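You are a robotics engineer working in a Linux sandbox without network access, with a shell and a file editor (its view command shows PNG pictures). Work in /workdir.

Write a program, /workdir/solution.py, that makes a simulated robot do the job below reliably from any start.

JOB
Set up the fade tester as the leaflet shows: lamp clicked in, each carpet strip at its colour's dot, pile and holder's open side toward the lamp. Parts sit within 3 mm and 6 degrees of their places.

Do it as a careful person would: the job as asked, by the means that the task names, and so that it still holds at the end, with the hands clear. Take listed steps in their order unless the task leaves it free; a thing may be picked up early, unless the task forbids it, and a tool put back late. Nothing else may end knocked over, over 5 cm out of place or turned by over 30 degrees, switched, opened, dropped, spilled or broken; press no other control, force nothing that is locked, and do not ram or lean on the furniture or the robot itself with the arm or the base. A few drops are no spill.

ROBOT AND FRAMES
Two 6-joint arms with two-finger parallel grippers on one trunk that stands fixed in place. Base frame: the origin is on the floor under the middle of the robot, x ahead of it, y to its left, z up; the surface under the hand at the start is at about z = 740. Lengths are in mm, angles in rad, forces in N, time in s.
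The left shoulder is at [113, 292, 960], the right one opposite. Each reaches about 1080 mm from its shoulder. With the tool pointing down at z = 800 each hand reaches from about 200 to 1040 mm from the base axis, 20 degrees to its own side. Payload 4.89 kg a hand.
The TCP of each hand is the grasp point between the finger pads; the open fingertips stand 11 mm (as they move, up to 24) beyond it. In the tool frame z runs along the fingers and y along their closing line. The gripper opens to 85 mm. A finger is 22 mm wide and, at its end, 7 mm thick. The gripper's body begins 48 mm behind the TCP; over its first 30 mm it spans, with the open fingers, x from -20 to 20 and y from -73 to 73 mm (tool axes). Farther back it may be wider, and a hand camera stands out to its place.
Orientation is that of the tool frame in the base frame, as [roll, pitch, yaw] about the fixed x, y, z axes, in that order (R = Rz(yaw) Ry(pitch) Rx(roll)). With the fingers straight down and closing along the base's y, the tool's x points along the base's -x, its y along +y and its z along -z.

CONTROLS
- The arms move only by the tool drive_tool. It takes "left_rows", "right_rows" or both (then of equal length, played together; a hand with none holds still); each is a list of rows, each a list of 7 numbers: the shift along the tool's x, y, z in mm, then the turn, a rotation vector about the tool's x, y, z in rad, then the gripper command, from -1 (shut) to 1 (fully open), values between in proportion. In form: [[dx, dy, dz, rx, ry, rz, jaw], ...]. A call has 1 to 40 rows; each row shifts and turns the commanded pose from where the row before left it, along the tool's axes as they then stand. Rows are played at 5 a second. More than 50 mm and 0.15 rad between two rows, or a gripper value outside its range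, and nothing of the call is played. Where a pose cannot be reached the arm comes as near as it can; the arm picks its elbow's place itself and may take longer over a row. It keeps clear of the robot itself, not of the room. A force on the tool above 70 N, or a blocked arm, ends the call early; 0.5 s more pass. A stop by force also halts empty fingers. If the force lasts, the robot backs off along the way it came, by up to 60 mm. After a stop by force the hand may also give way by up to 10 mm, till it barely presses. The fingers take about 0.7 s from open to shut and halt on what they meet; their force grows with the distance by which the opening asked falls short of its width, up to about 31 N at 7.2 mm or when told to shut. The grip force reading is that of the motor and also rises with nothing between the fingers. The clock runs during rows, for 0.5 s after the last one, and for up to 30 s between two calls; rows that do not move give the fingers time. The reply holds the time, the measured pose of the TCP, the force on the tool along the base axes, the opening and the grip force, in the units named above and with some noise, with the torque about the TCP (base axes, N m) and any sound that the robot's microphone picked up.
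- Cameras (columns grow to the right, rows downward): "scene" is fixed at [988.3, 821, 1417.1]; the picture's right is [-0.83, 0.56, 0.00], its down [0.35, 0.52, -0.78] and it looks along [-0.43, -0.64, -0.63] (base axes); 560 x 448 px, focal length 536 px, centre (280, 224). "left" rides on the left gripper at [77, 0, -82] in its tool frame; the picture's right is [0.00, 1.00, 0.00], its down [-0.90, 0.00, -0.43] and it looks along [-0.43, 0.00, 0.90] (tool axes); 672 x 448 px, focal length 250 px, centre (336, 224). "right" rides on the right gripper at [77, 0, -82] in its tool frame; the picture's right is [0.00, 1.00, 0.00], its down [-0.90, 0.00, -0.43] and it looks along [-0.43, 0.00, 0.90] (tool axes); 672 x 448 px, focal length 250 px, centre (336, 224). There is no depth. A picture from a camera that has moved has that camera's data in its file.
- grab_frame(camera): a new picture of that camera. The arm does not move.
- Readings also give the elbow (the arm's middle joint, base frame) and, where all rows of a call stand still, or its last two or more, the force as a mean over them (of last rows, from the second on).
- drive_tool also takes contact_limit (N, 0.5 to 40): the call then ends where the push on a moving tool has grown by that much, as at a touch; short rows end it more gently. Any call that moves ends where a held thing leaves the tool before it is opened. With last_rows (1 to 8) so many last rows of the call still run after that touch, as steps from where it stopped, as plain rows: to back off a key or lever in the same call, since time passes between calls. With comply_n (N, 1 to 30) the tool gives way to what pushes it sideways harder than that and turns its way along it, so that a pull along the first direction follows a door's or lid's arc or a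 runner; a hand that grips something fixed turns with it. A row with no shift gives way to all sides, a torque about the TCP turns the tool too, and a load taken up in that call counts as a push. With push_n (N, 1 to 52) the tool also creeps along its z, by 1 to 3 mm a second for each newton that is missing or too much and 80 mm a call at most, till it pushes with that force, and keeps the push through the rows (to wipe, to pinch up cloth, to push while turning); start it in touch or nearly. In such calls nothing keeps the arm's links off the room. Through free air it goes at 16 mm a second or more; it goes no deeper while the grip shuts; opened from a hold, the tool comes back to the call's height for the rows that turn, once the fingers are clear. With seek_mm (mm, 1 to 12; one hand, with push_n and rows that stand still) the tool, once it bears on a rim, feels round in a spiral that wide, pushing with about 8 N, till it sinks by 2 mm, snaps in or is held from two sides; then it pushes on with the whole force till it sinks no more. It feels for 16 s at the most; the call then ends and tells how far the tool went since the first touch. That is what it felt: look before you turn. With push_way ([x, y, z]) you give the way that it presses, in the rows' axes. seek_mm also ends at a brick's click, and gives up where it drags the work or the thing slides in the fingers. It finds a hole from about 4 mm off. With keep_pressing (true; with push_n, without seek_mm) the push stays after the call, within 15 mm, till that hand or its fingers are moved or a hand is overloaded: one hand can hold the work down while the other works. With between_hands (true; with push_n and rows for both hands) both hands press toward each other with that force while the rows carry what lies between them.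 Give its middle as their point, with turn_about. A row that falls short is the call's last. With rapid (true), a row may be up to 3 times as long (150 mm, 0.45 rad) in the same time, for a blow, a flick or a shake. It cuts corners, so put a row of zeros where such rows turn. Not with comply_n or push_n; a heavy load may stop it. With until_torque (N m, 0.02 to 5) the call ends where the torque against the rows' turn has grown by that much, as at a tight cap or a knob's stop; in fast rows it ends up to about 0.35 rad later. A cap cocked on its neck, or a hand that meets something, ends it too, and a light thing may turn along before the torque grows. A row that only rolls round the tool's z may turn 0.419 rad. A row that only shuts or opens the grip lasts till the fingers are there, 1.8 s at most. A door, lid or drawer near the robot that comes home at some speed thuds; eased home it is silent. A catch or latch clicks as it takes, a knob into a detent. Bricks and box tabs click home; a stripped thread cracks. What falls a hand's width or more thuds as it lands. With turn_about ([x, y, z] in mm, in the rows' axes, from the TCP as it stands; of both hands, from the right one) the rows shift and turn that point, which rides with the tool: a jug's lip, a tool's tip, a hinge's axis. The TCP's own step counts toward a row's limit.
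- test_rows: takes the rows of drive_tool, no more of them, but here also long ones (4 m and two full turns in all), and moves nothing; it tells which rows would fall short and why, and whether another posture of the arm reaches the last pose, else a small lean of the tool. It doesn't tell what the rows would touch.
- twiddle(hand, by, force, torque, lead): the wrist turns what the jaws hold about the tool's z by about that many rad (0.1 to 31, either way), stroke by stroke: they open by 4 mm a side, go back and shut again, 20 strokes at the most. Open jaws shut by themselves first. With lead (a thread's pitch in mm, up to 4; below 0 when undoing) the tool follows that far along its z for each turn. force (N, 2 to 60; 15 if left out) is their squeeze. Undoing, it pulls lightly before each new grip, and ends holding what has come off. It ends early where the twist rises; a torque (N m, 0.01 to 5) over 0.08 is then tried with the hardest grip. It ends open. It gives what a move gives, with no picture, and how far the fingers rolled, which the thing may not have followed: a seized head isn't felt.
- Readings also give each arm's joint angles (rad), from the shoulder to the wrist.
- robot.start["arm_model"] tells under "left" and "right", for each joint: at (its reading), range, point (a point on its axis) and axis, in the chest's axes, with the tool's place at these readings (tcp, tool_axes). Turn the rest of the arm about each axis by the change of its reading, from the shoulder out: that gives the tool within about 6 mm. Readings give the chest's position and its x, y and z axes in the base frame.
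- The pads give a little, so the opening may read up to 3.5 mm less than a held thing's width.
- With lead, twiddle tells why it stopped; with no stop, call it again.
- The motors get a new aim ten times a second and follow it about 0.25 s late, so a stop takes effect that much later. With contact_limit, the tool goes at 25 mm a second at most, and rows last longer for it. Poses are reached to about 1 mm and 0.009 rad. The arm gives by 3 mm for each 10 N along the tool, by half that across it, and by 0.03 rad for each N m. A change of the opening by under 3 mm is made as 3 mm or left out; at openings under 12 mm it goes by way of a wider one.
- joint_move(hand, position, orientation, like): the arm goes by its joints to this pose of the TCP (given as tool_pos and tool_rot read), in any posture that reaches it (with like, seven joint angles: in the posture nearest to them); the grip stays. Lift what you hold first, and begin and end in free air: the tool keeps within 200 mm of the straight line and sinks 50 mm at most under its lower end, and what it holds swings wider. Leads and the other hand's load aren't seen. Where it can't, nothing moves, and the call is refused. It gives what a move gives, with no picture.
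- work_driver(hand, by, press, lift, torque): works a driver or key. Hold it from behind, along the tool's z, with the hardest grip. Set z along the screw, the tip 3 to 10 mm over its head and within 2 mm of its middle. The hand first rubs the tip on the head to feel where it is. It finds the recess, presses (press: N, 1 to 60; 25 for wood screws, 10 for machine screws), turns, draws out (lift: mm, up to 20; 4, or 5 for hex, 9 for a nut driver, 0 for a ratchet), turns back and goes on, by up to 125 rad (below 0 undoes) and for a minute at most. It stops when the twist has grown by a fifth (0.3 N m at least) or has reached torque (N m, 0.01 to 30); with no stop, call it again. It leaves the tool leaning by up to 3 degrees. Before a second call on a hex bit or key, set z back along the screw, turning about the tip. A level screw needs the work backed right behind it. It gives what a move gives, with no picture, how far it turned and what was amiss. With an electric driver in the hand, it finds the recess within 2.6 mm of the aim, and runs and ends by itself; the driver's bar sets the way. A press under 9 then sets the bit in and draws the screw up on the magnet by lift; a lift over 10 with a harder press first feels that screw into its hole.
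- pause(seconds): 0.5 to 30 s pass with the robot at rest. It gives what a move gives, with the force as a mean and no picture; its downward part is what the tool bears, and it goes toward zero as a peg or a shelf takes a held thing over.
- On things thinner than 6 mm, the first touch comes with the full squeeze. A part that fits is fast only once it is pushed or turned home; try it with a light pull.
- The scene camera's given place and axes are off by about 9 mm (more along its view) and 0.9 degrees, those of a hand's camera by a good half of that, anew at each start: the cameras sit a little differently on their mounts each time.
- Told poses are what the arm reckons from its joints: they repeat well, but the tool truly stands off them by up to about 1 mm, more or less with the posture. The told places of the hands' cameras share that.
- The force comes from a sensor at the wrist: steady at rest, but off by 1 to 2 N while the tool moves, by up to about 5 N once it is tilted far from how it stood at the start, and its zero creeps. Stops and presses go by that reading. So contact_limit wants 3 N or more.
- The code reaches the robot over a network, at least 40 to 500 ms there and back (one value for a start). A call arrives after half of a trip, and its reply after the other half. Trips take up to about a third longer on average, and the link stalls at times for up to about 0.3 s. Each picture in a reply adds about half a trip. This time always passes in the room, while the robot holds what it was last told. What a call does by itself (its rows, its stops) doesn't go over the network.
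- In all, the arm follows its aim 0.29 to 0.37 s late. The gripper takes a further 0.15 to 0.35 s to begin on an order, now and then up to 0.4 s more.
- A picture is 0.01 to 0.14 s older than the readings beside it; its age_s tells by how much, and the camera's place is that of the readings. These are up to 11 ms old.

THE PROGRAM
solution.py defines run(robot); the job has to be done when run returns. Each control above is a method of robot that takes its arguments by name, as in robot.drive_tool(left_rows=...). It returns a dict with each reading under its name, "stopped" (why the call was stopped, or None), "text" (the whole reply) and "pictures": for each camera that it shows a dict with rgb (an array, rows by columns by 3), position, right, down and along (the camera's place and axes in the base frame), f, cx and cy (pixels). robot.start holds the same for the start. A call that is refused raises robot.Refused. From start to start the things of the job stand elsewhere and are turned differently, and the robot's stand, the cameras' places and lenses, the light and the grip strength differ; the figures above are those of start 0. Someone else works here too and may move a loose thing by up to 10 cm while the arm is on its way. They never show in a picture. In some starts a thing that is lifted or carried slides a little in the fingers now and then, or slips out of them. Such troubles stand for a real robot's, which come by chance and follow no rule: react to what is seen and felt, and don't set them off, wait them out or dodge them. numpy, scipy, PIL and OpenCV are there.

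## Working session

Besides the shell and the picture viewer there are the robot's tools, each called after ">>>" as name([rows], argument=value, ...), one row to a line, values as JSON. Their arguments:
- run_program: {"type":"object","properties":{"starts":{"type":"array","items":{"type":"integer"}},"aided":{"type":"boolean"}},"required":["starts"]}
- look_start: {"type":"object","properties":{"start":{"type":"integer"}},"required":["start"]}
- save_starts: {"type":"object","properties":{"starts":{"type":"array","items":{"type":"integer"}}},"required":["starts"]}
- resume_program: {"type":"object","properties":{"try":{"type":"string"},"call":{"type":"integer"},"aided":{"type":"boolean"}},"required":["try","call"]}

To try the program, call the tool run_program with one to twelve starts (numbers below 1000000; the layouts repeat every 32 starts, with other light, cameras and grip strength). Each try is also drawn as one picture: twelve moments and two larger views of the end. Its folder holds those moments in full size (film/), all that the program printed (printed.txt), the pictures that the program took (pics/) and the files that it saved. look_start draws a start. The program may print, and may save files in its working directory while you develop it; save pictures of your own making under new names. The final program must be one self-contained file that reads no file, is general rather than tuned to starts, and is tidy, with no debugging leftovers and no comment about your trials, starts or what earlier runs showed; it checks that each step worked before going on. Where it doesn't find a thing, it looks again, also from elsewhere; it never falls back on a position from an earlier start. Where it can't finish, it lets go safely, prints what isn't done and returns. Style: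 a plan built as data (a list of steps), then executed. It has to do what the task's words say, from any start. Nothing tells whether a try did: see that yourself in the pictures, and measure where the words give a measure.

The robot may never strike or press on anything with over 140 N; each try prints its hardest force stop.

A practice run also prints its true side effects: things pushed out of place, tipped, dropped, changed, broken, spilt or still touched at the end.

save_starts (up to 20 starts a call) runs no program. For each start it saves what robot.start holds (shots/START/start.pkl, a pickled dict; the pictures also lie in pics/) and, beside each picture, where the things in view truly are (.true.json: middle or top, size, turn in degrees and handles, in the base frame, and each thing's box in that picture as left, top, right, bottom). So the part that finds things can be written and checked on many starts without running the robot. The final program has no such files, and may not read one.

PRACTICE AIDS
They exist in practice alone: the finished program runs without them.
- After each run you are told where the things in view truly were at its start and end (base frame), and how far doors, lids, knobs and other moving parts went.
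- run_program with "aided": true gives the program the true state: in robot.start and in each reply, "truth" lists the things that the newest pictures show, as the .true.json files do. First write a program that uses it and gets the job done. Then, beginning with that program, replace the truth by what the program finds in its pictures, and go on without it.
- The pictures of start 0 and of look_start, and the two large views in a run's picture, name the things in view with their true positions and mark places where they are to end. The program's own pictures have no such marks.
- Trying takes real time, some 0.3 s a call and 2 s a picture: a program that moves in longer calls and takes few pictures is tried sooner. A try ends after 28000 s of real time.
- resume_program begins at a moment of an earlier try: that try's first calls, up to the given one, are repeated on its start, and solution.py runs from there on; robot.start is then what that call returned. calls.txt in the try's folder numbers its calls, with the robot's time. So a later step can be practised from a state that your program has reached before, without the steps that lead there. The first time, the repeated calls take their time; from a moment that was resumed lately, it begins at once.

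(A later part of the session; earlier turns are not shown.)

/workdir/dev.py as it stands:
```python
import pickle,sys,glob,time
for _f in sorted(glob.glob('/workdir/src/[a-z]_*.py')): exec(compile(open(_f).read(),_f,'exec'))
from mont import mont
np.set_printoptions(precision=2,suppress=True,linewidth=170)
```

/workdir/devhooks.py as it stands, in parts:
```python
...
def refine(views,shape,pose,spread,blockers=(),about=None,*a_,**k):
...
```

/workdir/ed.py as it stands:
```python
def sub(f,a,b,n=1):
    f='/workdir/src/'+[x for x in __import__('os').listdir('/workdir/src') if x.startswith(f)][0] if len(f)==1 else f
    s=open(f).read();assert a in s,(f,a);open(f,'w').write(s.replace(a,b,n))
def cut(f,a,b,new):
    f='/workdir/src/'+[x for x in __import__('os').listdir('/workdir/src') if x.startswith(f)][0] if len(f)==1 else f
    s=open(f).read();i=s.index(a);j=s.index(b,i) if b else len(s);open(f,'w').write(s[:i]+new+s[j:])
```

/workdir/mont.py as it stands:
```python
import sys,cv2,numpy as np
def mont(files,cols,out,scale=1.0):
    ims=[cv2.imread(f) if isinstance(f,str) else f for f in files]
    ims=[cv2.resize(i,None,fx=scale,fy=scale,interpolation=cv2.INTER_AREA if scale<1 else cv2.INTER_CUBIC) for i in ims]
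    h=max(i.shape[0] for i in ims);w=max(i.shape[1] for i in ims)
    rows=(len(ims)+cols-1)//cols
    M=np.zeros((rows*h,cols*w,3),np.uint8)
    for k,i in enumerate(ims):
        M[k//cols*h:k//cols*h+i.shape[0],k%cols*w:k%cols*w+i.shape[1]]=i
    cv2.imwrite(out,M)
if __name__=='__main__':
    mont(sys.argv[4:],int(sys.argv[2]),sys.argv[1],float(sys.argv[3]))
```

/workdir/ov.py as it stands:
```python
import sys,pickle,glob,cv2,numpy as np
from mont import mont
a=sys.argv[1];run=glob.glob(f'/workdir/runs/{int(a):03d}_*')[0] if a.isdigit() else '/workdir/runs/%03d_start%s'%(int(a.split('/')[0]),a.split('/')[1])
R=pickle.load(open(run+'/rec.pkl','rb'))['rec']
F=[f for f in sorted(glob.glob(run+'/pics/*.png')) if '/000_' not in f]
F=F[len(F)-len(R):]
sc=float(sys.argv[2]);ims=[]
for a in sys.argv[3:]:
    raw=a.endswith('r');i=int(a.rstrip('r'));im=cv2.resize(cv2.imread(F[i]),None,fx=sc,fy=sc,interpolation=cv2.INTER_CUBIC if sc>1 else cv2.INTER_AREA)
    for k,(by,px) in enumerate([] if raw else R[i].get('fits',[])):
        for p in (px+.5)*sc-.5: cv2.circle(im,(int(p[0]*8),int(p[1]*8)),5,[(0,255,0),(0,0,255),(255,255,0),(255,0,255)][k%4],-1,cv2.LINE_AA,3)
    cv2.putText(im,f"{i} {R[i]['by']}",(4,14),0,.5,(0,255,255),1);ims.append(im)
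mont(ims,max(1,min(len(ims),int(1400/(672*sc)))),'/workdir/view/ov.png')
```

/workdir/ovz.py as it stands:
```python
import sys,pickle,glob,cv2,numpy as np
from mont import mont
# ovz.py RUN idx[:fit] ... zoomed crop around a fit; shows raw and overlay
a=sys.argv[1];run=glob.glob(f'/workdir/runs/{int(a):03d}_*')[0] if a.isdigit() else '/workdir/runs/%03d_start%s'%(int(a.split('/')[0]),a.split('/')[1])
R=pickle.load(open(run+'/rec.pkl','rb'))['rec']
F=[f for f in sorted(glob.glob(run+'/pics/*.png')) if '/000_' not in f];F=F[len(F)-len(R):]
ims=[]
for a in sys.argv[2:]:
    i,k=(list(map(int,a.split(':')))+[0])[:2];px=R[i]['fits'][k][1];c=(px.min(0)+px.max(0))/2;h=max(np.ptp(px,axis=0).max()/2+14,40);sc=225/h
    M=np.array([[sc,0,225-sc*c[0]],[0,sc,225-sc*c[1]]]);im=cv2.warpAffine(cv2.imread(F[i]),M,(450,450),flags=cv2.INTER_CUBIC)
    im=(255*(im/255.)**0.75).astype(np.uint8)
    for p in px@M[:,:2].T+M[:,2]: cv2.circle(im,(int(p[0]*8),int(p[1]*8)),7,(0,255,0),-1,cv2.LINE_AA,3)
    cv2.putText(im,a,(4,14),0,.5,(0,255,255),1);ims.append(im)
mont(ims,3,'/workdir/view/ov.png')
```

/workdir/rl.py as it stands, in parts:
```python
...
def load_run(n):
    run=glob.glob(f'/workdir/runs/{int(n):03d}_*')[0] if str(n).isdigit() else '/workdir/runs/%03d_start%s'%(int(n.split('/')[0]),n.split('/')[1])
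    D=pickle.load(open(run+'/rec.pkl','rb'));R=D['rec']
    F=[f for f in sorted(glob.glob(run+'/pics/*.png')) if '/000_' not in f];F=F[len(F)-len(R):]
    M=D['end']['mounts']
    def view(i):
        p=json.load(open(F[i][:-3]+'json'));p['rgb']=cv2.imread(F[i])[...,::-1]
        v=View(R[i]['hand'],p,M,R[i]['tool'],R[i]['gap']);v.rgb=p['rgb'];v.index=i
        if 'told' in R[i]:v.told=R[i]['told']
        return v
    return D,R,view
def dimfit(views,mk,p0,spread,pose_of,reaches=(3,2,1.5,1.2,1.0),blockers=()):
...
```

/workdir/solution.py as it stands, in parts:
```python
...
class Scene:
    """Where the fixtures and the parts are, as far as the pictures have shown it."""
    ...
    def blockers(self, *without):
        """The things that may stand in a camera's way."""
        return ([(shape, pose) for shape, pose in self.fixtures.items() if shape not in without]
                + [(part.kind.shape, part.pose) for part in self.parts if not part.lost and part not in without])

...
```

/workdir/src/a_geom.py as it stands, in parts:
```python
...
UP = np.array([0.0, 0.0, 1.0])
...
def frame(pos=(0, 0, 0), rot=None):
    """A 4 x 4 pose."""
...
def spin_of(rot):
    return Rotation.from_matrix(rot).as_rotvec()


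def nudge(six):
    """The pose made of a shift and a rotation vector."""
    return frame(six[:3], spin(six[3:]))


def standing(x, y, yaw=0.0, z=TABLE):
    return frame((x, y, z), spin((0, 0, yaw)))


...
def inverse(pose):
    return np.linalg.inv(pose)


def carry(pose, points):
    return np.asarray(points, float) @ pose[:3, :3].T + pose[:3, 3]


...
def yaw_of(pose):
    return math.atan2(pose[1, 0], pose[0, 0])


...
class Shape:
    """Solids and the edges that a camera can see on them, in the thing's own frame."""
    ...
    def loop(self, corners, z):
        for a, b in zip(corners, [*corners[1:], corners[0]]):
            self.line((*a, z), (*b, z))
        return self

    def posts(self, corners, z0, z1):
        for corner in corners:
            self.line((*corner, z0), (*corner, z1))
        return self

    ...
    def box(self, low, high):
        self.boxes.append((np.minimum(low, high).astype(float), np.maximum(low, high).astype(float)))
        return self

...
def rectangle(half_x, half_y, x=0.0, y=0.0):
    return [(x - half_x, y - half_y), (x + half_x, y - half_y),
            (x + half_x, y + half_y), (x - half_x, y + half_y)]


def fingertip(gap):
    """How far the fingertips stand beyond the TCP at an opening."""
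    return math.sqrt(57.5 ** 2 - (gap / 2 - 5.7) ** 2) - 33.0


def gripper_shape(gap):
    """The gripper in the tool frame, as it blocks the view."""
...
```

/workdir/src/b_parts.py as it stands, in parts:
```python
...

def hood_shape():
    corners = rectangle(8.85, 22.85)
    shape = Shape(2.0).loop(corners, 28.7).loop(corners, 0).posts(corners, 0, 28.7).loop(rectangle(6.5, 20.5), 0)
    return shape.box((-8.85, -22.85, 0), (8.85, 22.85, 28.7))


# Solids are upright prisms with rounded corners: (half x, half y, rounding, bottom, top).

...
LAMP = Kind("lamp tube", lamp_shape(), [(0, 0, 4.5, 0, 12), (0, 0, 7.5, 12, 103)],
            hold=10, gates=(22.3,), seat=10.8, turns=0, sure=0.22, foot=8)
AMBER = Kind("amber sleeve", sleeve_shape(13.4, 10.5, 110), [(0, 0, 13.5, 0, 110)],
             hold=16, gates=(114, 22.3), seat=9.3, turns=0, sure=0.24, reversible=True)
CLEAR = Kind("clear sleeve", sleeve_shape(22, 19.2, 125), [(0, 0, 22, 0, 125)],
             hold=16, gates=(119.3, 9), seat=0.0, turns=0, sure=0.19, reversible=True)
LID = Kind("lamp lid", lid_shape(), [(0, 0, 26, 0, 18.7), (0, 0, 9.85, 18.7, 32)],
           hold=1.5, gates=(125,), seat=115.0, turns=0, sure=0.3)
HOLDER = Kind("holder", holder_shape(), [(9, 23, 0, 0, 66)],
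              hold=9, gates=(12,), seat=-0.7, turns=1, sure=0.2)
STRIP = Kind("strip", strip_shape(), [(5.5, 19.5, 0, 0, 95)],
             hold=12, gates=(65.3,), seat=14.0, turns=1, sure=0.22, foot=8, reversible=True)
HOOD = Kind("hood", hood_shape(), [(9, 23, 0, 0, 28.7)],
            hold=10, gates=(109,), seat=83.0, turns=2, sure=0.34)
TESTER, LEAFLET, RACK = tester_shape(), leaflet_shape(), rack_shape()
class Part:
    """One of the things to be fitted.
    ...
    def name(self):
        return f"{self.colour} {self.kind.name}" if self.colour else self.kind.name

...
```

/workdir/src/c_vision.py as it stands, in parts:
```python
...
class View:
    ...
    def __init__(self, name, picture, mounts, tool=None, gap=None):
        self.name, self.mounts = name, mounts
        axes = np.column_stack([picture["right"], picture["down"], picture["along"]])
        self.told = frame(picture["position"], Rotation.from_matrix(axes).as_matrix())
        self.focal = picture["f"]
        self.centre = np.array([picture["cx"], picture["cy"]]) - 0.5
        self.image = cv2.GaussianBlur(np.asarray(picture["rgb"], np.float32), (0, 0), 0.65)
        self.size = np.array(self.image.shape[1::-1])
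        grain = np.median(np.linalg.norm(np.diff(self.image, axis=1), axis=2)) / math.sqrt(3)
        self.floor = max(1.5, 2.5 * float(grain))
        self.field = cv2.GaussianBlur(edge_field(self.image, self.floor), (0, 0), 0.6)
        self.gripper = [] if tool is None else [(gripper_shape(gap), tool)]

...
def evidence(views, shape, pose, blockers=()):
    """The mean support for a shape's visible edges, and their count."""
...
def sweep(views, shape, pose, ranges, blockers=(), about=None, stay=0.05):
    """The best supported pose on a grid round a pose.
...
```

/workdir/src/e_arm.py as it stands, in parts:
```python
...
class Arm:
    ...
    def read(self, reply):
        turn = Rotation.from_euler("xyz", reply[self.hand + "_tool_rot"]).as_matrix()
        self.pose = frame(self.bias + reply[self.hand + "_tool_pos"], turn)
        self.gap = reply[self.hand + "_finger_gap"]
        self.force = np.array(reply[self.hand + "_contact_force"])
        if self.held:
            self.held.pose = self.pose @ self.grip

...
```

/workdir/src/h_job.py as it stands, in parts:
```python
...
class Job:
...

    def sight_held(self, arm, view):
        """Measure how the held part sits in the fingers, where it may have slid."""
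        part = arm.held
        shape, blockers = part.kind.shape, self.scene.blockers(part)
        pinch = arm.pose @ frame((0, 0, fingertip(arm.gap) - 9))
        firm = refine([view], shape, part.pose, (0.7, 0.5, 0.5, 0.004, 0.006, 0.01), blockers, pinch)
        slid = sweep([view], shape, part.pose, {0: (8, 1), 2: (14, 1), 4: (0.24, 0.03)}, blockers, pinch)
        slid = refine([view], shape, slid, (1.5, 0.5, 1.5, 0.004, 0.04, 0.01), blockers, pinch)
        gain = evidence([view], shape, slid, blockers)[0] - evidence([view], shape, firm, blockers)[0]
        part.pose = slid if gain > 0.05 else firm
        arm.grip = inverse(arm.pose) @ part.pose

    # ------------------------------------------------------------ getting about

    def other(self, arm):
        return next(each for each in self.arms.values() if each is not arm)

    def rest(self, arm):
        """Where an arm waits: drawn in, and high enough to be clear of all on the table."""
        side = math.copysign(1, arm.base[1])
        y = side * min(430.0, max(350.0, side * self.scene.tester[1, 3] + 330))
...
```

View /workdir/view/ov.png

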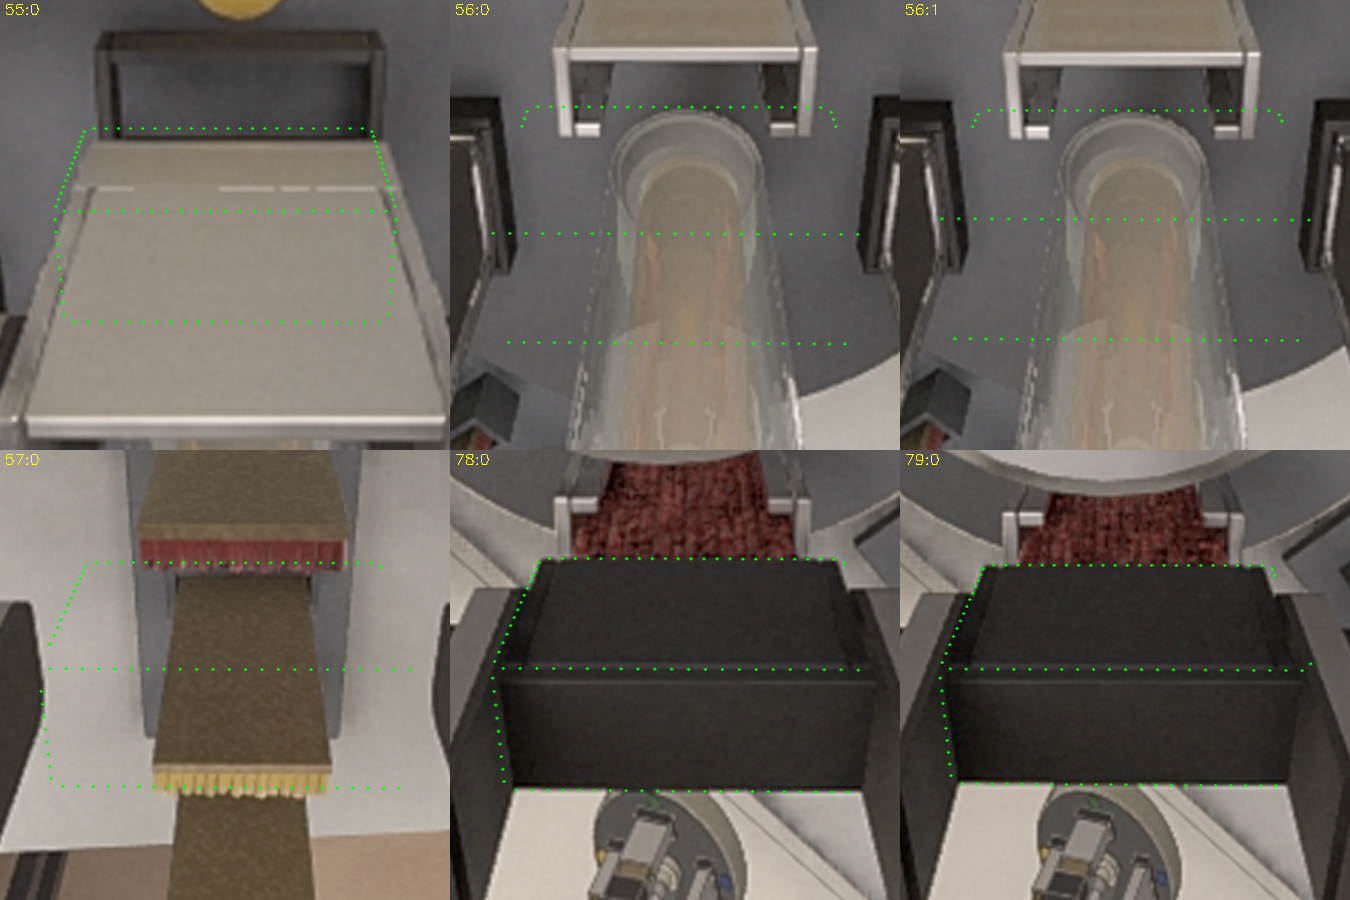

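```bash
cd /workdir && sed -i "s#sorted(glob.glob(run+'/pics/\*.png'))#sorted(glob.glob(run+'/pics/*.png'),key=lambda f:int(f.split('/')[-1].split('_')[0]))#" rl.py ov.py ovz.py && python3 ovz.py 11 55:0 56:0 56:1 57:0 78:0 79:0
```

```text
(no output)
```

View /workdir/view/ov.png

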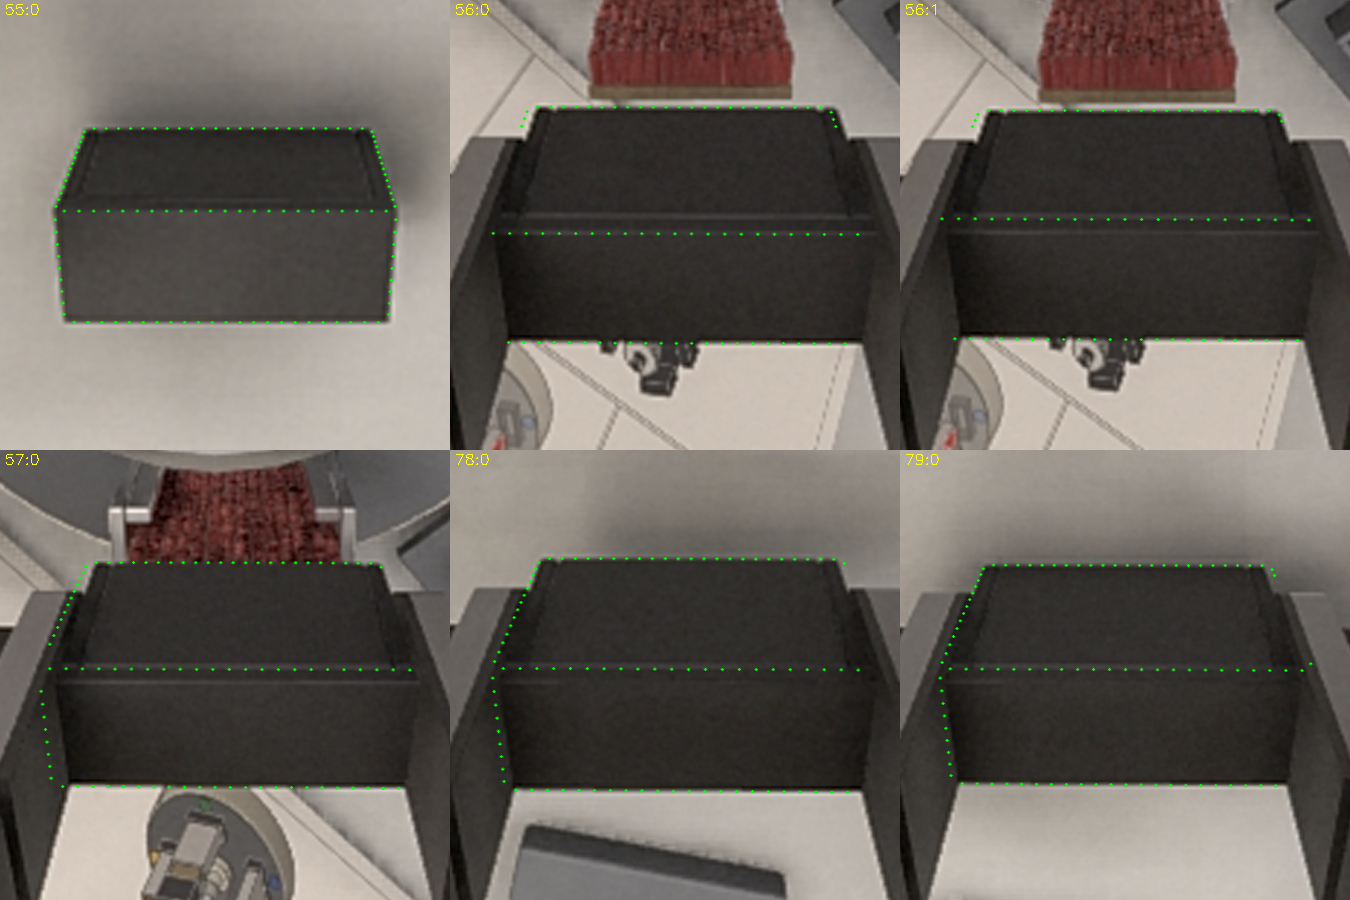

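```bash
cd /workdir && python3 - <<'E'
from rl import *
import os
D,R,view=load_run(11)
F=sorted(glob.glob('runs/011_start0/pics/*.png'),key=lambda f:int(f.split('/')[-1].split('_')[0]))[3:]
m=[os.path.getmtime(f) for f in F]
print([(i,round(R[i]['t']),round(m[i]-m[0])) for i in range(0,len(F),8)])
ims=[]
for i in (55,56,79):
    v=view(i);px=R[i]['fits'][0][1];c=(px.min(0)+px.max(0))/2;h=np.ptp(px,axis=0).max()/2+8;sc=225/h
    M=np.array([[sc,0,225-sc*c[0]],[0,sc,225-sc*c[1]]]);im=cv2.warpAffine(v.rgb[...,::-1].copy(),M,(450,450),flags=cv2.INTER_CUBIC);ims.append(np.clip((im.astype(float)-15)*5,0,255).astype(np.uint8))
mont(ims,3,'view/ov.png')
E
```

```text
[(0, 8, 0), (8, 42, 0), (16, 84, 0), (24, 171, 0), (32, 265, 0), (40, 355, 0), (48, 469, 0), (56, 553, 0), (64, 624, 0), (72, 688, 0), (80, 775, 0), (88, 930, 0), (96, 1082, 0), (104, 1241, 0), (112, 1390, 0), (120, 1540, 0)]
```

View /workdir/view/ov.png

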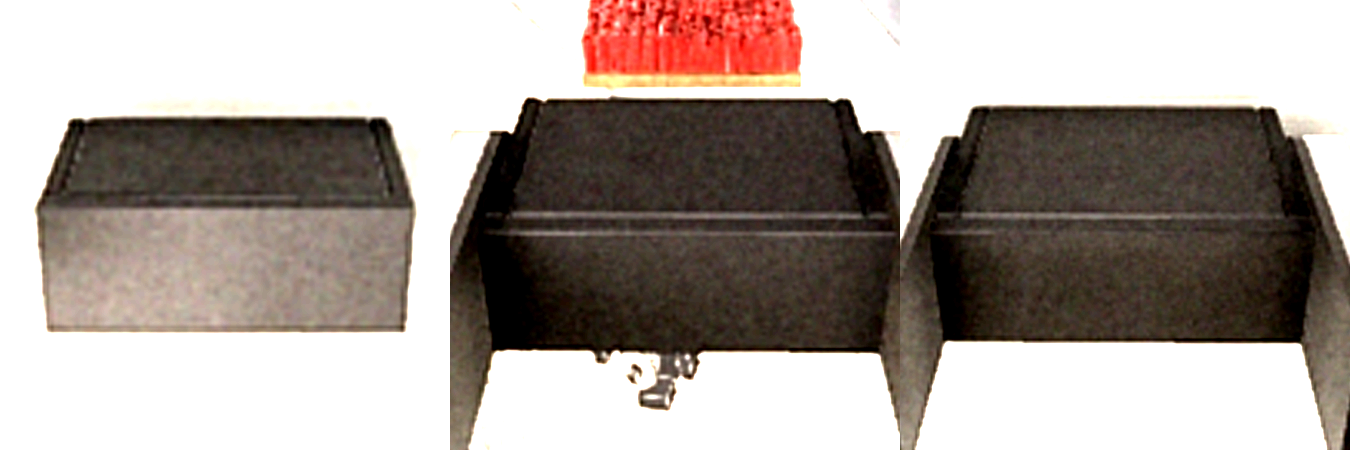

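```bash
cd /workdir && python3 - <<'E'
from ed import *
sub('c',"[(gripper_shape(gap), tool)]","[(gripper_shape(gap + 3.5), tool)]")
E
cat > /tmp/q.py <<'E'
from rl import *
D,R,view=load_run(11)
def hd(p):
    c=rectangle(p['a'],p['b']);s=Shape(2).loop(c,p['h']).loop(c,0).posts(c,0,p['h']).loop(c,p['h']-p['s'])
    return s.box((-p['a'],-p['b'],0),(p['a'],p['b'],p['h']))
st=R[56]['state'];i,grip,w=st['held']['left']
for k in (56,57,60,78,79,90):
    v=view(k);P=R[k]['tool']@grip
    print(k,dimfit([v],hd,dict(a=9,b=23,h=29,s=3.5,x=0,y=0,z=0,p=0),dict(a=1e-3,b=1e-3,h=1e-3,s=1,p=.003),lambda p:P@nudge((p['x'],p['y'],p['z'],0,p['p'],0))))
P=[p for p in R[56]['state']['parts']];v=view(55);P0=R[55]['state']['parts'][i][1]
print(dimfit([v],hd,dict(a=9,b=23,h=29,s=3.5,x=0,y=0,z=0,p=0),dict(a=1,b=1,h=1,z=1e-3,s=1,p=.03),lambda p:standing(*P0[:2,3],yaw_of(P0))@nudge((p['x'],p['y'],p['z'],0,0,p['p']))))
E
python3 - <<'E'
exec(open('/tmp/q.py').read())
E
```

```text
56 {'a': 9.0, 'b': 23.0, 'h': 29.0, 's': 3.148, 'x': -0.072, 'y': -0.494, 'z': 0.444, 'p': 0.0}
57 {'a': 9.0, 'b': 23.0, 'h': 29.0, 's': 3.172, 'x': 0.211, 'y': -0.641, 'z': -0.172, 'p': 0.0}
60 {'a': 9.0, 'b': 23.0, 'h': 29.0, 's': 3.183, 'x': -0.062, 'y': -0.466, 'z': -0.017, 'p': 0.0}
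78 {'a': 9.0, 'b': 23.0, 'h': 29.0, 's': 3.71, 'x': -0.929, 'y': 1.062, 'z': -1.159, 'p': 0.0}
79 {'a': 9.0, 'b': 23.0, 'h': 29.0, 's': 3.713, 'x': -0.744, 'y': -0.058, 'z': -1.163, 'p': 0.0}
90 {'a': 9.0, 'b': 23.0, 'h': 29.0, 's': 2.708, 'x': -0.873, 'y': -0.21, 'z': -1.519, 'p': 0.0}
{'a': 8.985, 'b': 23.012, 'h': 28.733, 's': 3.771, 'x': -0.364, 'y': -0.128, 'z': 0.0, 'p': 0.004}
```

```bash
cd /workdir && python3 - <<'E'
from ed import *
cut('b','def hood_shape','# Solids are','''def hood_shape():
    corners = rectangle(8.95, 22.95)
    shape = Shape(2.0).loop(corners, 28.8).loop(corners, 25.6).loop(corners, 0).posts(corners, 0, 28.8)
    return shape.loop(rectangle(6.5, 20.5), 0).box((-8.95, -22.95, 0), (8.95, 22.95, 28.8))


''')
sub('b',"[(9, 23, 0, 0, 28.7)]","[(9, 23, 0, 0, 28.8)]")
sub('b',"gates=(109,), seat=83.0","gates=(109.5,), seat=84.5")
sub('b',"seat=14.0","seat=14.5")
E
cat >> rl.py <<'E'
KINDS={k.name:k for k in (LAMP,AMBER,CLEAR,LID,HOLDER,STRIP,HOOD)}
def scene_of(st):
    S=Scene();S.fixtures={TESTER:st['tester'],LEAFLET:st['leaflet'],RACK:st['rack']};S.stand=st['stand'];S.dots=st['dots'];S.clicked=st['clicked'];S.area=Delaunay(st['area'])
    for n,pose,c,slot,seated,lost,strayed in st['parts']:
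        p=Part(KINDS[n],pose.copy(),c,lost);p.slot,p.seated,p.strayed=slot,seated,strayed;S.parts.append(p)
    return S
def six(p):return np.r_[p[:3,3],np.degrees(spin_of(p[:3,:3]))]
E
cat > t18.py <<'E'
# replay sight_held with fake slides
from rl import *
import types
D,R,view=load_run(sys.argv[1]);rs=np.random.RandomState(0);seen=set()
for k,r in enumerate(R):
    if r['by']!='enter' or R[k-1]['by']!='take':continue
    S=scene_of(r['state']);(h,(i,grip,w)),=r['state']['held'].items();v=view(k);p=S.parts[i]
    def go(g):
        a=types.SimpleNamespace(held=p,pose=r['tool'],gap=r['gap'],grip=g);p.pose=a.pose@g
        Job.sight_held(types.SimpleNamespace(scene=S),a,v);return a.grip
    pin=frame((0,0,fingertip(r['gap'])-9));rel=lambda a,b:six(inverse(pin)@a@inverse(b)@pin)
    g0=go(grip);e=evidence([v],p.kind.shape,p.pose,S.blockers(p));o=[]
    for t in range(int(sys.argv[2])):
        d=np.array([rs.uniform(-4,4)*(t%2),0,rs.uniform(-8,3),0,rs.uniform(-.15,.15)*(t%2),0]);g=go(pin@nudge(d)@inverse(pin)@grip)
        E=inverse(g0)@g;o.append('%.1f/%.1f/%.0f'%(np.linalg.norm(E[:2,3]),E[2,3],np.linalg.norm(six(E)[3:])))
    print(k,p.name[:10],rel(g0,grip),'%.2f %d'%e,' '.join(o))
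E
python3 t18.py 11 8
```

```text
17 lamp tube [-0.13  0.01  0.02  0.08 -0.2   0.  ] 0.41 187 0.0/0.1/0 0.4/2.5/1 0.8/-1.5/0 0.7/-0.7/1 0.9/-1.8/0 1.4/-2.8/0 0.7/-1.3/0 0.6/-0.3/0
20 amber slee [ 0.3  -0.74  0.15 -0.08 -0.29  0.  ] 0.39 206 0.2/0.8/0 20.4/1.0/11 0.2/-0.4/0 1.3/-2.7/1 1.1/-2.1/0 20.7/0.4/11 20.0/1.6/11 20.4/1.0/11
24 clear slee [ 0.44 -0.36  0.37 -0.25 -0.13  0.  ] 0.35 295 0.1/-0.2/0 0.1/-0.2/0 0.1/-0.1/0 0.2/0.9/0 0.1/-0.2/0 0.2/1.0/0 0.1/-0.2/0 0.1/0.8/0
28 lamp lid [-0.44 -0.52 -0.11 -0.    0.08 -0.01] 0.45 220 0.4/0.7/0 0.2/0.2/0 0.2/0.2/0 0.2/0.2/0 0.0/-0.1/0 0.0/-0.0/0 0.2/0.3/0 0.1/0.1/0
31 holder [-0.46 -0.47  0.07 -0.01  0.05 -0.09] 0.53 196 0.0/-0.0/0 0.1/-0.2/0 0.0/-0.1/0 0.0/-0.0/0 0.0/-0.0/0 0.0/-0.1/0 0.0/-0.0/0 0.0/-0.0/0
34 holder [ 1.28  0.5   0.24 -0.02  0.13 -0.07] 0.50 196 0.0/0.1/0 0.0/0.0/0 0.0/0.1/0 0.0/-0.0/0 0.0/0.1/0 0.1/0.1/0 0.0/0.0/0 0.1/0.1/0
37 holder [-0.29  1.11 -0.18  0.02  0.17  0.05] 0.48 196 0.0/0.1/0 2.2/-4.8/2 0.5/-1.4/1 2.7/-6.0/1 0.5/1.3/0 2.5/-5.4/2 0.5/-1.4/1 1.9/-4.0/2
40 holder [-1.79 -0.24  0.28  0.11 -0.08 -0.14] 0.48 196 0.0/0.0/0 0.0/-0.0/0 0.0/-0.0/0 0.0/-0.0/0 0.3/0.7/0 0.0/-0.0/0 0.4/0.9/0 0.0/0.0/0
43 red strip [ 0.83 -0.52  0.16  0.1   0.1   0.06] 0.34 179 0.6/-1.6/0 0.2/0.5/0 0.4/0.9/0 2.1/4.7/1 2.1/4.7/1 0.3/0.8/0 0.0/-0.2/0 0.4/1.1/0
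46 blue strip [ 0.83  0.81  0.47 -0.26  0.13  0.25] 0.37 179 12.6/1.1/7 10.6/1.3/6 0.4/-0.5/0 10.5/1.5/6 0.0/-0.0/0 10.4/1.1/6 10.3/0.9/6 1.9/5.3/2
49 green stri [ 0.46  0.64 -0.26 -0.13  0.43 -0.08] 0.28 179 8.0/-3.1/5 8.5/-1.7/4 8.1/-3.0/5 7.8/-4.0/5 8.5/-1.7/4 10.3/-3.2/6 8.1/-3.1/5 10.2/-3.7/7
53 yellow str [-0.65 -0.1   2.32  0.02 -0.24 -0.14] 0.38 179 0.4/1.2/0 0.1/0.3/0 0.2/0.5/0 0.1/0.6/0 0.4/1.1/0 0.2/0.7/0 0.0/-0.1/0 0.3/-0.6/0
56 hood [-0.14  0.45 -0.6  -0.01 -0.18  0.03] 0.38 138 0.2/0.3/0 1.3/-0.7/1 1.6/3.9/3 1.6/1.3/1 0.3/-0.3/0 1.1/-0.5/1 1.0/-0.4/1 1.1/-0.6/1
```

```bash
cd /workdir && sed -n '41,260p' runs/011_start0/log.txt | grep -v "look\|sight_fixture\|take \|put \(left\|right\)\|sight_loose\|-36" | cut -c1-125 | sed 's/  */ /g; s/fit sight_//; s/gap.*//' | awk '{ if ($0 ~ /held/ && prev ~ /held/) print "      ..slid", $0; else print; prev=$0 }' | cut -c1-112
```

```text
 93.6 held d [-0.12 -0.15 -0.03 -0. -0.14 -0. ] at [634.58 75.92 834.28] ev 0.43 164
      ..slid  93.6 held d [-0.66 -0.1 0.81 -0.01 -0.32 0. ] at [635.33 76.29 833.43] ev 0.43 164
 97.0 feel [ -0. -0. -23.2] 5 free [ 0.17 1.13 27.23] F [-0.3 0.1 0.3] 
 100.3 feel [-0. -0. -9.] 4 free [ 0.07 -0.27 16.83] F [ 0.1 -0.3 -0.1] 
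 102.5 feel [ -0. -0. -12.] 6 touch [ 0.17 -0.07 11.83] F [ 0. -0.6 0.4] 
 102.5 click right
 105.0 feel [-0. -0. -6.] 25 free [ 0.67 0.51 11.53] F [-1. -0.9 11.9] 
 107.6 TEXT heard: snap
 107.6 feel [-0. -0. -6.] 25 free [0.12 0.56 9.93] F [-3.9 -3.3 21.3] 
 113.5 put d [ 0.14 0.49 0.42 -0.08 -0.06 -0. ] at [633.54 75.47 794.09] ev 0.40 163
 113.5 fit the amber sleeve
 128.0 held d [ 0.28 -0.73 0.17 -0.08 -0.29 0. ] at [633.92 74.97 925.29] ev 0.39 182
      ..slid  128.0 held d [-1.1 -0.46 2. -0.06 -0.03 0.02] at [634.69 75.54 923.46] ev 0.37 184
 131.4 feel [ -0. -0. -23.] 5 free [ 0.82 0.35 119.11] F [-0.3 0.2 -0.4] 
 135.6 feel [-0. -0. -8.7] 4 free [ -0.35 -0.24 109.32] F [-0.2 0. -0.5] 
 141.5 feel [ -0. -0. -75.] 6 free [-0.55 -0.54 33.82] F [ 0.3 0.3 -0.9] 
 141.5 held d [-0.03 0.05 -0.18 -0.09 -0.11 -0. ] at [633.08 75.03 817.37] ev 0.47 175
      ..slid  141.5 held d [ 0.36 -0. -0.69 -0.07 -0.22 -0. ] at [632.91 74.88 817.88] ev 0.47 174
 144.2 feel [-0. -0. -5.6] 5 free [-0.39 -1.39 27.53] F [-0.2 0.2 -0.5] 
 148.4 feel [-0. -0. -8.8] 4 free [-0.07 0.11 17.03] F [-0.3 -0.4 -0.4] 
 150.8 feel [ -0. -0. -13.7] 6 touch [-0.68 0.51 9.53] F [-0.3 -0.3 0.5] 
 154.7 put d [ 0.52 0.37 0.23 0.18 0.54 -0.01] at [632.44 75.09 793.5 ] ev 0.46 179
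 154.7 fit the clear sleeve
 170.7 held d [ 0.37 -0.37 0.5 -0.25 -0.11 0. ] at [633.19 75.17 931.11] ev 0.35 271
      ..slid  170.7 held d [ 0.25 -0.38 0.71 -0.23 -0.1 -0.01] at [633.31 75.18 930.9 ] ev 0.34 271
 174.4 feel [ -0. -0. -24.4] 5 free [ 0.36 0.89 124.21] F [-0.1 -0.3 -1.3] 
 177.7 feel [-0. -0. -9.1] 4 free [ -0.8 -0.6 113.72] F [-0.3 -0.2 -1.1] 
 184.6 feel [ -0. -0. -92.7] 6 free [-0.4 -1.1 21.32] F [ 0.1 0.2 -1.4] 
 184.6 held d [-0.28 -0.41 -0. 0.04 0.38 -0.01] at [632.9 73.76 804.52] ev 0.39 256
      ..slid  184.6 held d [ 1. -0.39 -1.98 -0.12 0.35 -0.01] at [631.66 73.61 806.5 ] ev 0.38 254
 187.4 feel [-0. -0. -6.7] 5 free [-0.09 -0.49 14.2 ] F [-0.2 -0.4 -0.9] 
 191.6 feel [-0. -0. -8.4] 4 free [-0.09 -0.47 4.9 ] F [ 0. -0.3 -0.5] 
 194.0 feel [ -0. -0. -10.9] 6 touch [ 0.31 0.03 -1.8 ] F [-0.3 -0.2 0.7] 
 197.9 put d [ 0.26 0.39 0.19 0.08 -0.1 0. ] at [633.87 74.93 782.01] ev 0.45 232
 197.9 fit the lamp lid
 212.1 held d [-0.44 -0.54 -0.11 -0.01 0.08 -0.01] at [633.69 74.8 936.86] ev 0.44 205
      ..slid  212.1 held d [-0.52 -0.54 -0.04 -0.01 0.27 0. ] at [633.67 74.79 936.8 ] ev 0.44 206
 212.1 fit aim_for d [-0.22 0.15 0.01 0.01 0.12 -0. ] at [634.2 74.88 781.97] ev 0.46 154
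 215.6 feel [ -0. -0. -23.2] 5 free [ 0.2 -0.24 129.74] F [-0.3 0. -0.2] 
 219.8 feel [-0. -0. -8.3] 4 free [ 0.5 0.06 120.44] F [-0.1 -0.1 -0.4] 
 222.1 feel [ -0. -0. -11.4] 6 touch [ 0.7 0.16 114.64] F [-0.3 -0.1 0.9] 
 225.9 put d [ 0.65 0.08 0.15 -0.04 0.08 0. ] at [633.72 75.28 898.41] ev 0.51 264
 225.9 fit the holder at the red dot
 251.9 held d [-0.31 -0.41 -0.12 0.02 -0.02 -0.08] at [698.36 75.56 823.48] ev 0.50 157
      ..slid  251.9 held d [-0.26 -0.41 -0.18 0.02 -0.04 -0.08] at [698.37 75.56 823.54] ev 0.50 156
 255.4 feel [ -0. -0. -22.6] 5 free [64.44 -0.05 16.73] F [-0.6 0.4 0. ] 
 258.4 feel [-0. -0. -8.5] 4 free [64.24 0.05 7.43] F [-0.4 0.2 -0.6] 
 261.0 feel [ -0. -0. -14.1] 6 touch [64.44 0.03 -0.87] F [0.6 0.1 0.1] 
 264.8 put d [ 0.56 0.36 -0.2 -0.06 -0.15 -0.3 ] at [698.42 75.51 782.59] ev 0.47 171
 264.8 fit the holder at the blue dot
 289.3 held d [ 1.32 0.39 0.17 -0.09 0.1 -0.13] at [634.96 140.82 823.51] ev 0.48 158
      ..slid  289.3 held d [-4.96 0.1 6.02 -0.02 -5.03 -0.12] at [634.63 129.45 817.81] ev 0.38 168
 292.8 feel [ -0. -0. -22.7] 5 free [ 0.96 64.44 17.64] F [ 0. -0.1 -0.5] 
 297.0 feel [-0. -0. -8.8] 4 free [ 0.66 64.08 7.33] F [-0.2 0.2 -0.3] 
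 299.6 feel [ -0. -0. -14.] 6 touch [ 0.44 64.04 -1.37] F [ 1.3 -0.3 0.6] 
 303.4 put d [-0.27 0.14 -0.27 -0.12 -0.2 -0.08] at [634. 139.35 782.23] ev 0.48 171
 303.4 fit the holder at the green dot
 321.3 held d [-0.41 1.05 -0.05 -0.01 0.22 0.03] at [568.66 76.75 824.51] ev 0.46 174
      ..slid  321.3 held d [-3.97 -0. 4.01 -0.04 2.22 0.03] at [570.2 75.72 820.52] ev 0.42 162
 324.9 feel [ -0. -0. -25.] 5 free [-64.27 -0.13 16.52] F [ 0.1 0.1 -0.6] 
 328.1 feel [-0. -0. -9.6] 4 free [-64.17 -0.13 6.92] F [ 0.3 0.3 -0.8] 
 330.5 feel [ -0. -0. -13.6] 6 touch [-63.91 -0.01 -0.88] F [ 1. -0.1 1.1] 
 334.2 put d [ 0.06 -0.11 -0.11 -0.07 -0.05 0.07] at [569.56 75.52 782.6 ] ev 0.50 171
 334.2 fit the holder at the yellow dot
 355.4 held d [-0.88 -0.3 0.68 0.06 -0.99 -0.19] at [633.6 13.82 824.55] ev 0.36 161
      ..slid  355.4 held d [-1.55 -0.22 -0.05 0.12 -0.2 -0.08] at [633.59 13.7 825.28] ev 0.48 159
 359.1 feel [ -0. -0. -24.6] 5 free [ -0.02 -63.68 16.71] F [0.3 0.1 0.2] 
 362.4 feel [-0. -0. -9.6] 4 free [ 0.18 -63.78 6.31] F [ 0.5 -0.4 -0.3] 
 364.8 feel [ -0. -0. -13.] 6 touch [ 0.08 -63.93 -1. ] F [0.9 0.6 0.6] 
 368.6 put d [ 0.28 -0.29 -0.66 -0.07 -0.04 -0.09] at [633.3 11.22 782.11] ev 0.51 171
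 368.6 fit the strip at the red dot
 394.6 held d [ 0.73 -0.57 0.27 0.07 0.13 0.05] at [698.02 76.02 876.53] ev 0.37 147
      ..slid  394.6 held d [ 0.74 -0.56 0.3 0.07 0.16 0.07] at [698.06 76.02 876.51] ev 0.37 147
 394.6 fit aim_for d [ 0.16 0.19 -0.02 0.06 -0.04 -0. ] at [698.43 75.79 782.71] ev 0.31 152
 398.2 feel [ -0. -0. -22.4] 5 free [64.16 0.55 70.38] F [ 0.3 0.7 -0.4] 
 401.4 feel [-0. -0. -9.1] 4 free [64.26 0.45 60.78] F [ 1.1 -0.2 -0.7] 
 405.8 feel [ -0. -0. -52.8] 6 touch [64.65 0.35 14.48] F [0.8 0.7 0.4] 
 409.7 put d [-0.23 -0.32 -0.28 0.03 -0.09 0.46] at [698.08 75.5 798.05] ev 0.41 110
 409.7 fit the strip at the blue dot
 443.5 held d [ 0.99 0.83 0.3 -0.27 0.1 0.24] at [635.36 139.57 876.27] ev 0.38 149
      ..slid  443.5 held d [-0.03 0. 3.72 -0.06 8.7 0.29] at [634.2 150.98 873.85] ev 0.33 152
 443.5 fit aim_for d [ 0.25 0.15 -0.01 0.03 -0.04 0.11] at [634.21 139.51 782.28] ev 0.39 154
 447.1 feel [ -0. -0. -22.] 5 free [ 0.8 64.13 69.61] F [1. 0.4 0.2] 
 450.1 feel [-0. -0. -8.8] 4 free [-0.1 64.53 59.91] F [0.4 1. 0.1] 
 454.4 feel [ -0. -0. -51.9] 6 touch [ 0.09 63.83 14.41] F [ 0.6 -0.2 0.8] 
 458.2 put d [ 0.08 -0.01 -0.04 0. -0.05 0.1 ] at [633.98 139.17 798.32] ev 0.43 112
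 458.2 fit the strip at the green dot
 484.2 held d [-0.05 1.09 0.15 -0.09 0.03 -0.13] at [569.7 76.58 876.43] ev 0.28 156
      ..slid  484.2 held d [ 1.27 -0.06 3.79 -0.01 6.93 0.03] at [558.37 75.25 873.35] ev 0.33 153
 484.2 fit aim_for d [ 0.07 0.16 -0.03 0.07 0.05 0.03] at [569.64 75.19 782.59] ev 0.40 154
 487.7 feel [ -0. -0. -22.5] 5 free [-64.1 0.13 68.94] F [ 0.3 -0.1 -0.3] 
 490.7 feel [-0. -0. -8.9] 4 free [-63.7 -0.17 60.04] F [0.2 1. 0. ] 
 494.7 feel [ -0. -0. -52.] 6 touch [-64. -0.17 18.74] F [1. 0.2 1. ] 
 494.7 held d [-0.01 0.27 0.27 0.04 -0.07 -0.07] at [569.83 75.49 802.26] ev 0.14 91
      ..slid  494.7 held d [-1.16 0.21 5.3 0.04 1.56 -0.04] at [568.6 75.44 797.25] ev 0.39 89
 498.9 put d [ 0.37 0.05 0.17 -0.03 0.15 -0.15] at [568.24 75.39 797.42] ev 0.38 110
 498.9 fit the strip at the yellow dot
 518.8 held d [ 0.06 -0.15 0.69 -0.03 -0.35 -0.16] at [634.26 12.2 876.77] ev 0.34 151
      ..slid  518.8 held d [-0.39 -0.16 2. -0.04 -0.36 -0.18] at [634.26 12.65 875.46] ev 0.40 152
 518.8 fit aim_for d [-0.04 -0.15 -0.05 -0.08 0.05 0.08] at [633.48 11.15 782.27] ev 0.36 160
 522.3 feel [ -0. -0. -21.6] 5 free [ -0.35 -63.91 70.4 ] F [0. 0.2 0. ] 
 525.4 feel [-0. -0. -8.7] 4 free [ 0.15 -64.41 60.6 ] F [0.2 0.5 0.3] 
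 529.7 feel [ -0. -0. -52.6] 6 touch [ 0.45 -64.61 15.4 ] F [1.2 0.5 1.8] 
 533.5 put d [ 0.19 -0.38 -0.28 0.06 0.09 -0.17] at [633.76 10.27 798.78] ev 0.33 110
```

```bash
cd /workdir && python3 ovz.py 11 49:0 49:1 46:1 53:1 43:0 20:0
```

```text
(no output)
```

View /workdir/view/ov.png

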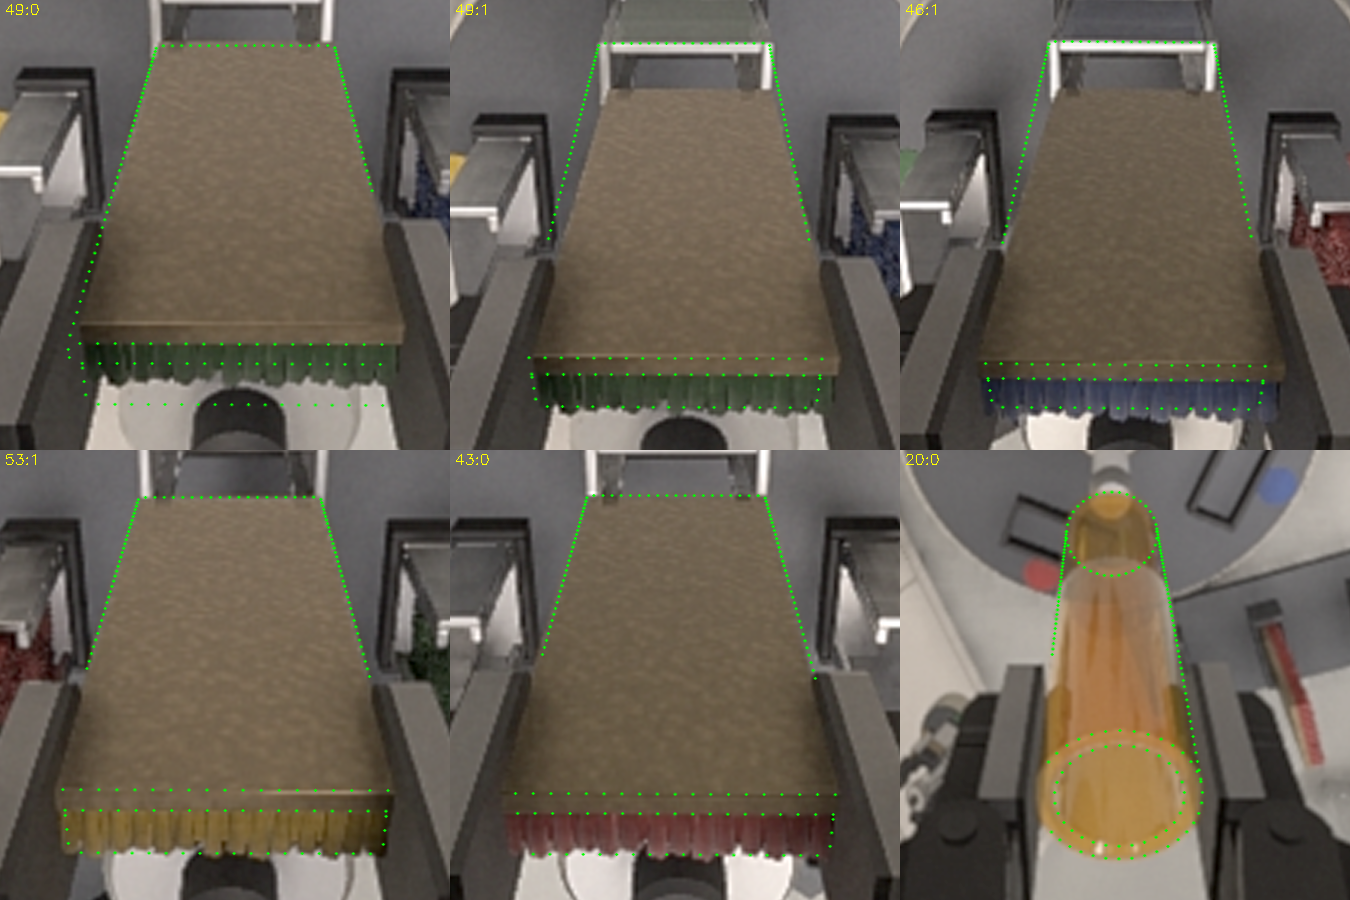

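```bash
cd /workdir && python3 - <<'E'
from ed import *
cut('h','    def sight_held','    # ------------------------------------------------------------ getting','''    def sight_held(self, arm, view):
        """Measure how the held part sits in the fingers: as gripped, slid along them, or tipped too."""
        part = arm.held
        shape, blockers = part.kind.shape, self.scene.blockers(part)
        top = frame(carry(part.pose, part.kind.height * UP), arm.pose[:3, :3])

        def fitted(pose, shift, tip):
            return refine([view], shape, pose, (shift, 0.5, shift, 0.004, tip, 0.01), blockers, top)
        firm = fitted(part.pose, 0.6, 0.006)
        slid = fitted(sweep([view], shape, firm, {0: (6, 0.5), 2: (15, 0.5)}, blockers, top), 1.0, 0.006)
        ranges = {0: (4, 0.8), 2: (4, 0.8), 4: (0.35, 1.0 / part.kind.height)}
        tipped = fitted(sweep([view], shape, slid, ranges, blockers, top), 1.0, 0.02)
        merits = [evidence([view], shape, pose, blockers)[0] - doubt
                  for pose, doubt in ((firm, 0), (slid, 0.025), (tipped, 0.075))]
        part.pose = (firm, slid, tipped)[int(np.argmax(merits))]
        arm.grip = inverse(arm.pose) @ part.pose

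''')
E
time python3 t18.py 11 8
```

```text
17 lamp tube [-0.13  0.01  0.04  0.07 -0.21  0.  ] 0.41 187 0.0/0.1/0 2.3/-2.5/3 0.7/-1.3/0 0.6/-0.8/1 0.8/-1.6/0 6.2/8.3/6 0.6/-1.1/0 7.1/11.3/5
20 amber slee [ 0.22 -0.72  0.26 -0.07 -0.26 -0.  ] 0.39 206 0.2/0.5/0 0.6/2.2/1 0.2/-0.3/0 2.2/-1.2/2 0.1/-0.4/0 0.2/0.3/0 0.4/-0.6/0 17.4/6.9/11
24 clear slee [ 0.35 -0.36  0.53 -0.23 -0.1  -0.  ] 0.35 295 1.1/0.1/0 14.0/-1.1/7 1.9/0.3/1 12.5/-2.6/4 0.1/-0.0/0 0.3/1.2/0 0.1/-0.0/0 0.3/-0.2/0
28 lamp lid [-0.42 -0.53 -0.14  0.    0.07  0.  ] 0.45 220 0.3/0.5/0 0.1/0.0/0 0.1/-0.1/0 0.0/-0.0/0 0.1/-0.0/0 0.2/0.1/0 0.2/0.3/0 0.1/-0.2/0
31 holder [-0.44 -0.46  0.05  0.    0.04 -0.09] 0.53 196 0.0/-0.1/0 11.8/-7.3/4 0.1/-0.1/0 0.0/-0.2/0 0.1/-0.0/0 0.1/-0.1/0 0.0/-0.1/0 0.0/-0.1/0
34 holder [ 1.24  0.5   0.29 -0.03  0.15 -0.08] 0.50 196 0.1/0.1/0 0.1/0.0/0 0.1/0.2/0 1.6/3.4/1 0.1/0.2/0 0.1/0.0/0 0.1/0.1/0 1.5/-2.8/1
37 holder [-0.26  1.11 -0.22  0.    0.16  0.03] 0.47 196 0.0/0.0/0 2.7/-5.6/3 0.0/0.2/0 2.7/-5.7/3 0.1/-0.1/0 1.9/-3.9/2 0.0/0.2/0 0.1/0.1/0
40 holder [-1.61 -0.23  0.03  0.13 -0.29 -0.16] 0.48 196 2.5/-5.4/1 0.1/-0.1/0 2.5/-5.5/1 0.0/-0.3/0 0.3/0.5/0 0.0/-0.3/0 0.4/0.6/0 0.1/-0.2/0
43 red strip [ 0.72 -0.54  0.29  0.1   0.15  0.05] 0.34 179 0.4/-1.1/0 11.2/3.4/5 0.3/0.6/0 2.4/7.8/5 0.2/0.4/0 9.6/-1.8/7 0.4/0.6/0 11.1/3.5/5
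46 blue strip [ 0.59  0.71  0.76 -0.3   0.21  0.23] 0.38 179 0.2/-0.2/0 10.6/1.4/6 0.2/-0.3/0 10.9/2.4/5 0.0/-0.0/0 12.4/0.2/8 0.3/0.1/0 0.2/-0.3/0
49 green stri [-0.37  1.1   3.76 -0.11  0.11 -0.27] 0.42 168 0.0/0.3/0 11.1/-1.3/8 0.0/0.3/0 11.2/-1.1/7 0.0/-0.1/0 1.9/-4.6/1 0.0/0.2/0 11.3/-0.6/7
53 yellow str [-0.5  -0.14  2.14 -0.02 -0.31 -0.25] 0.37 179 0.0/-0.1/0 0.1/-0.2/0 0.1/0.3/0 0.2/-0.9/0 0.1/-0.1/0 0.3/-0.9/0 0.2/-0.6/0 0.4/-0.9/1
56 hood [-0.07  0.46 -0.67 -0.02 -0.15  0.03] 0.38 138 0.1/0.2/0 0.7/1.7/5 0.3/0.2/0 1.3/-0.7/1 0.1/-0.1/0 1.3/-0.8/1 0.2/0.2/0 8.4/-5.6/6
real	0m16.689s
user	0m14.406s
sys	0m0.984s
```

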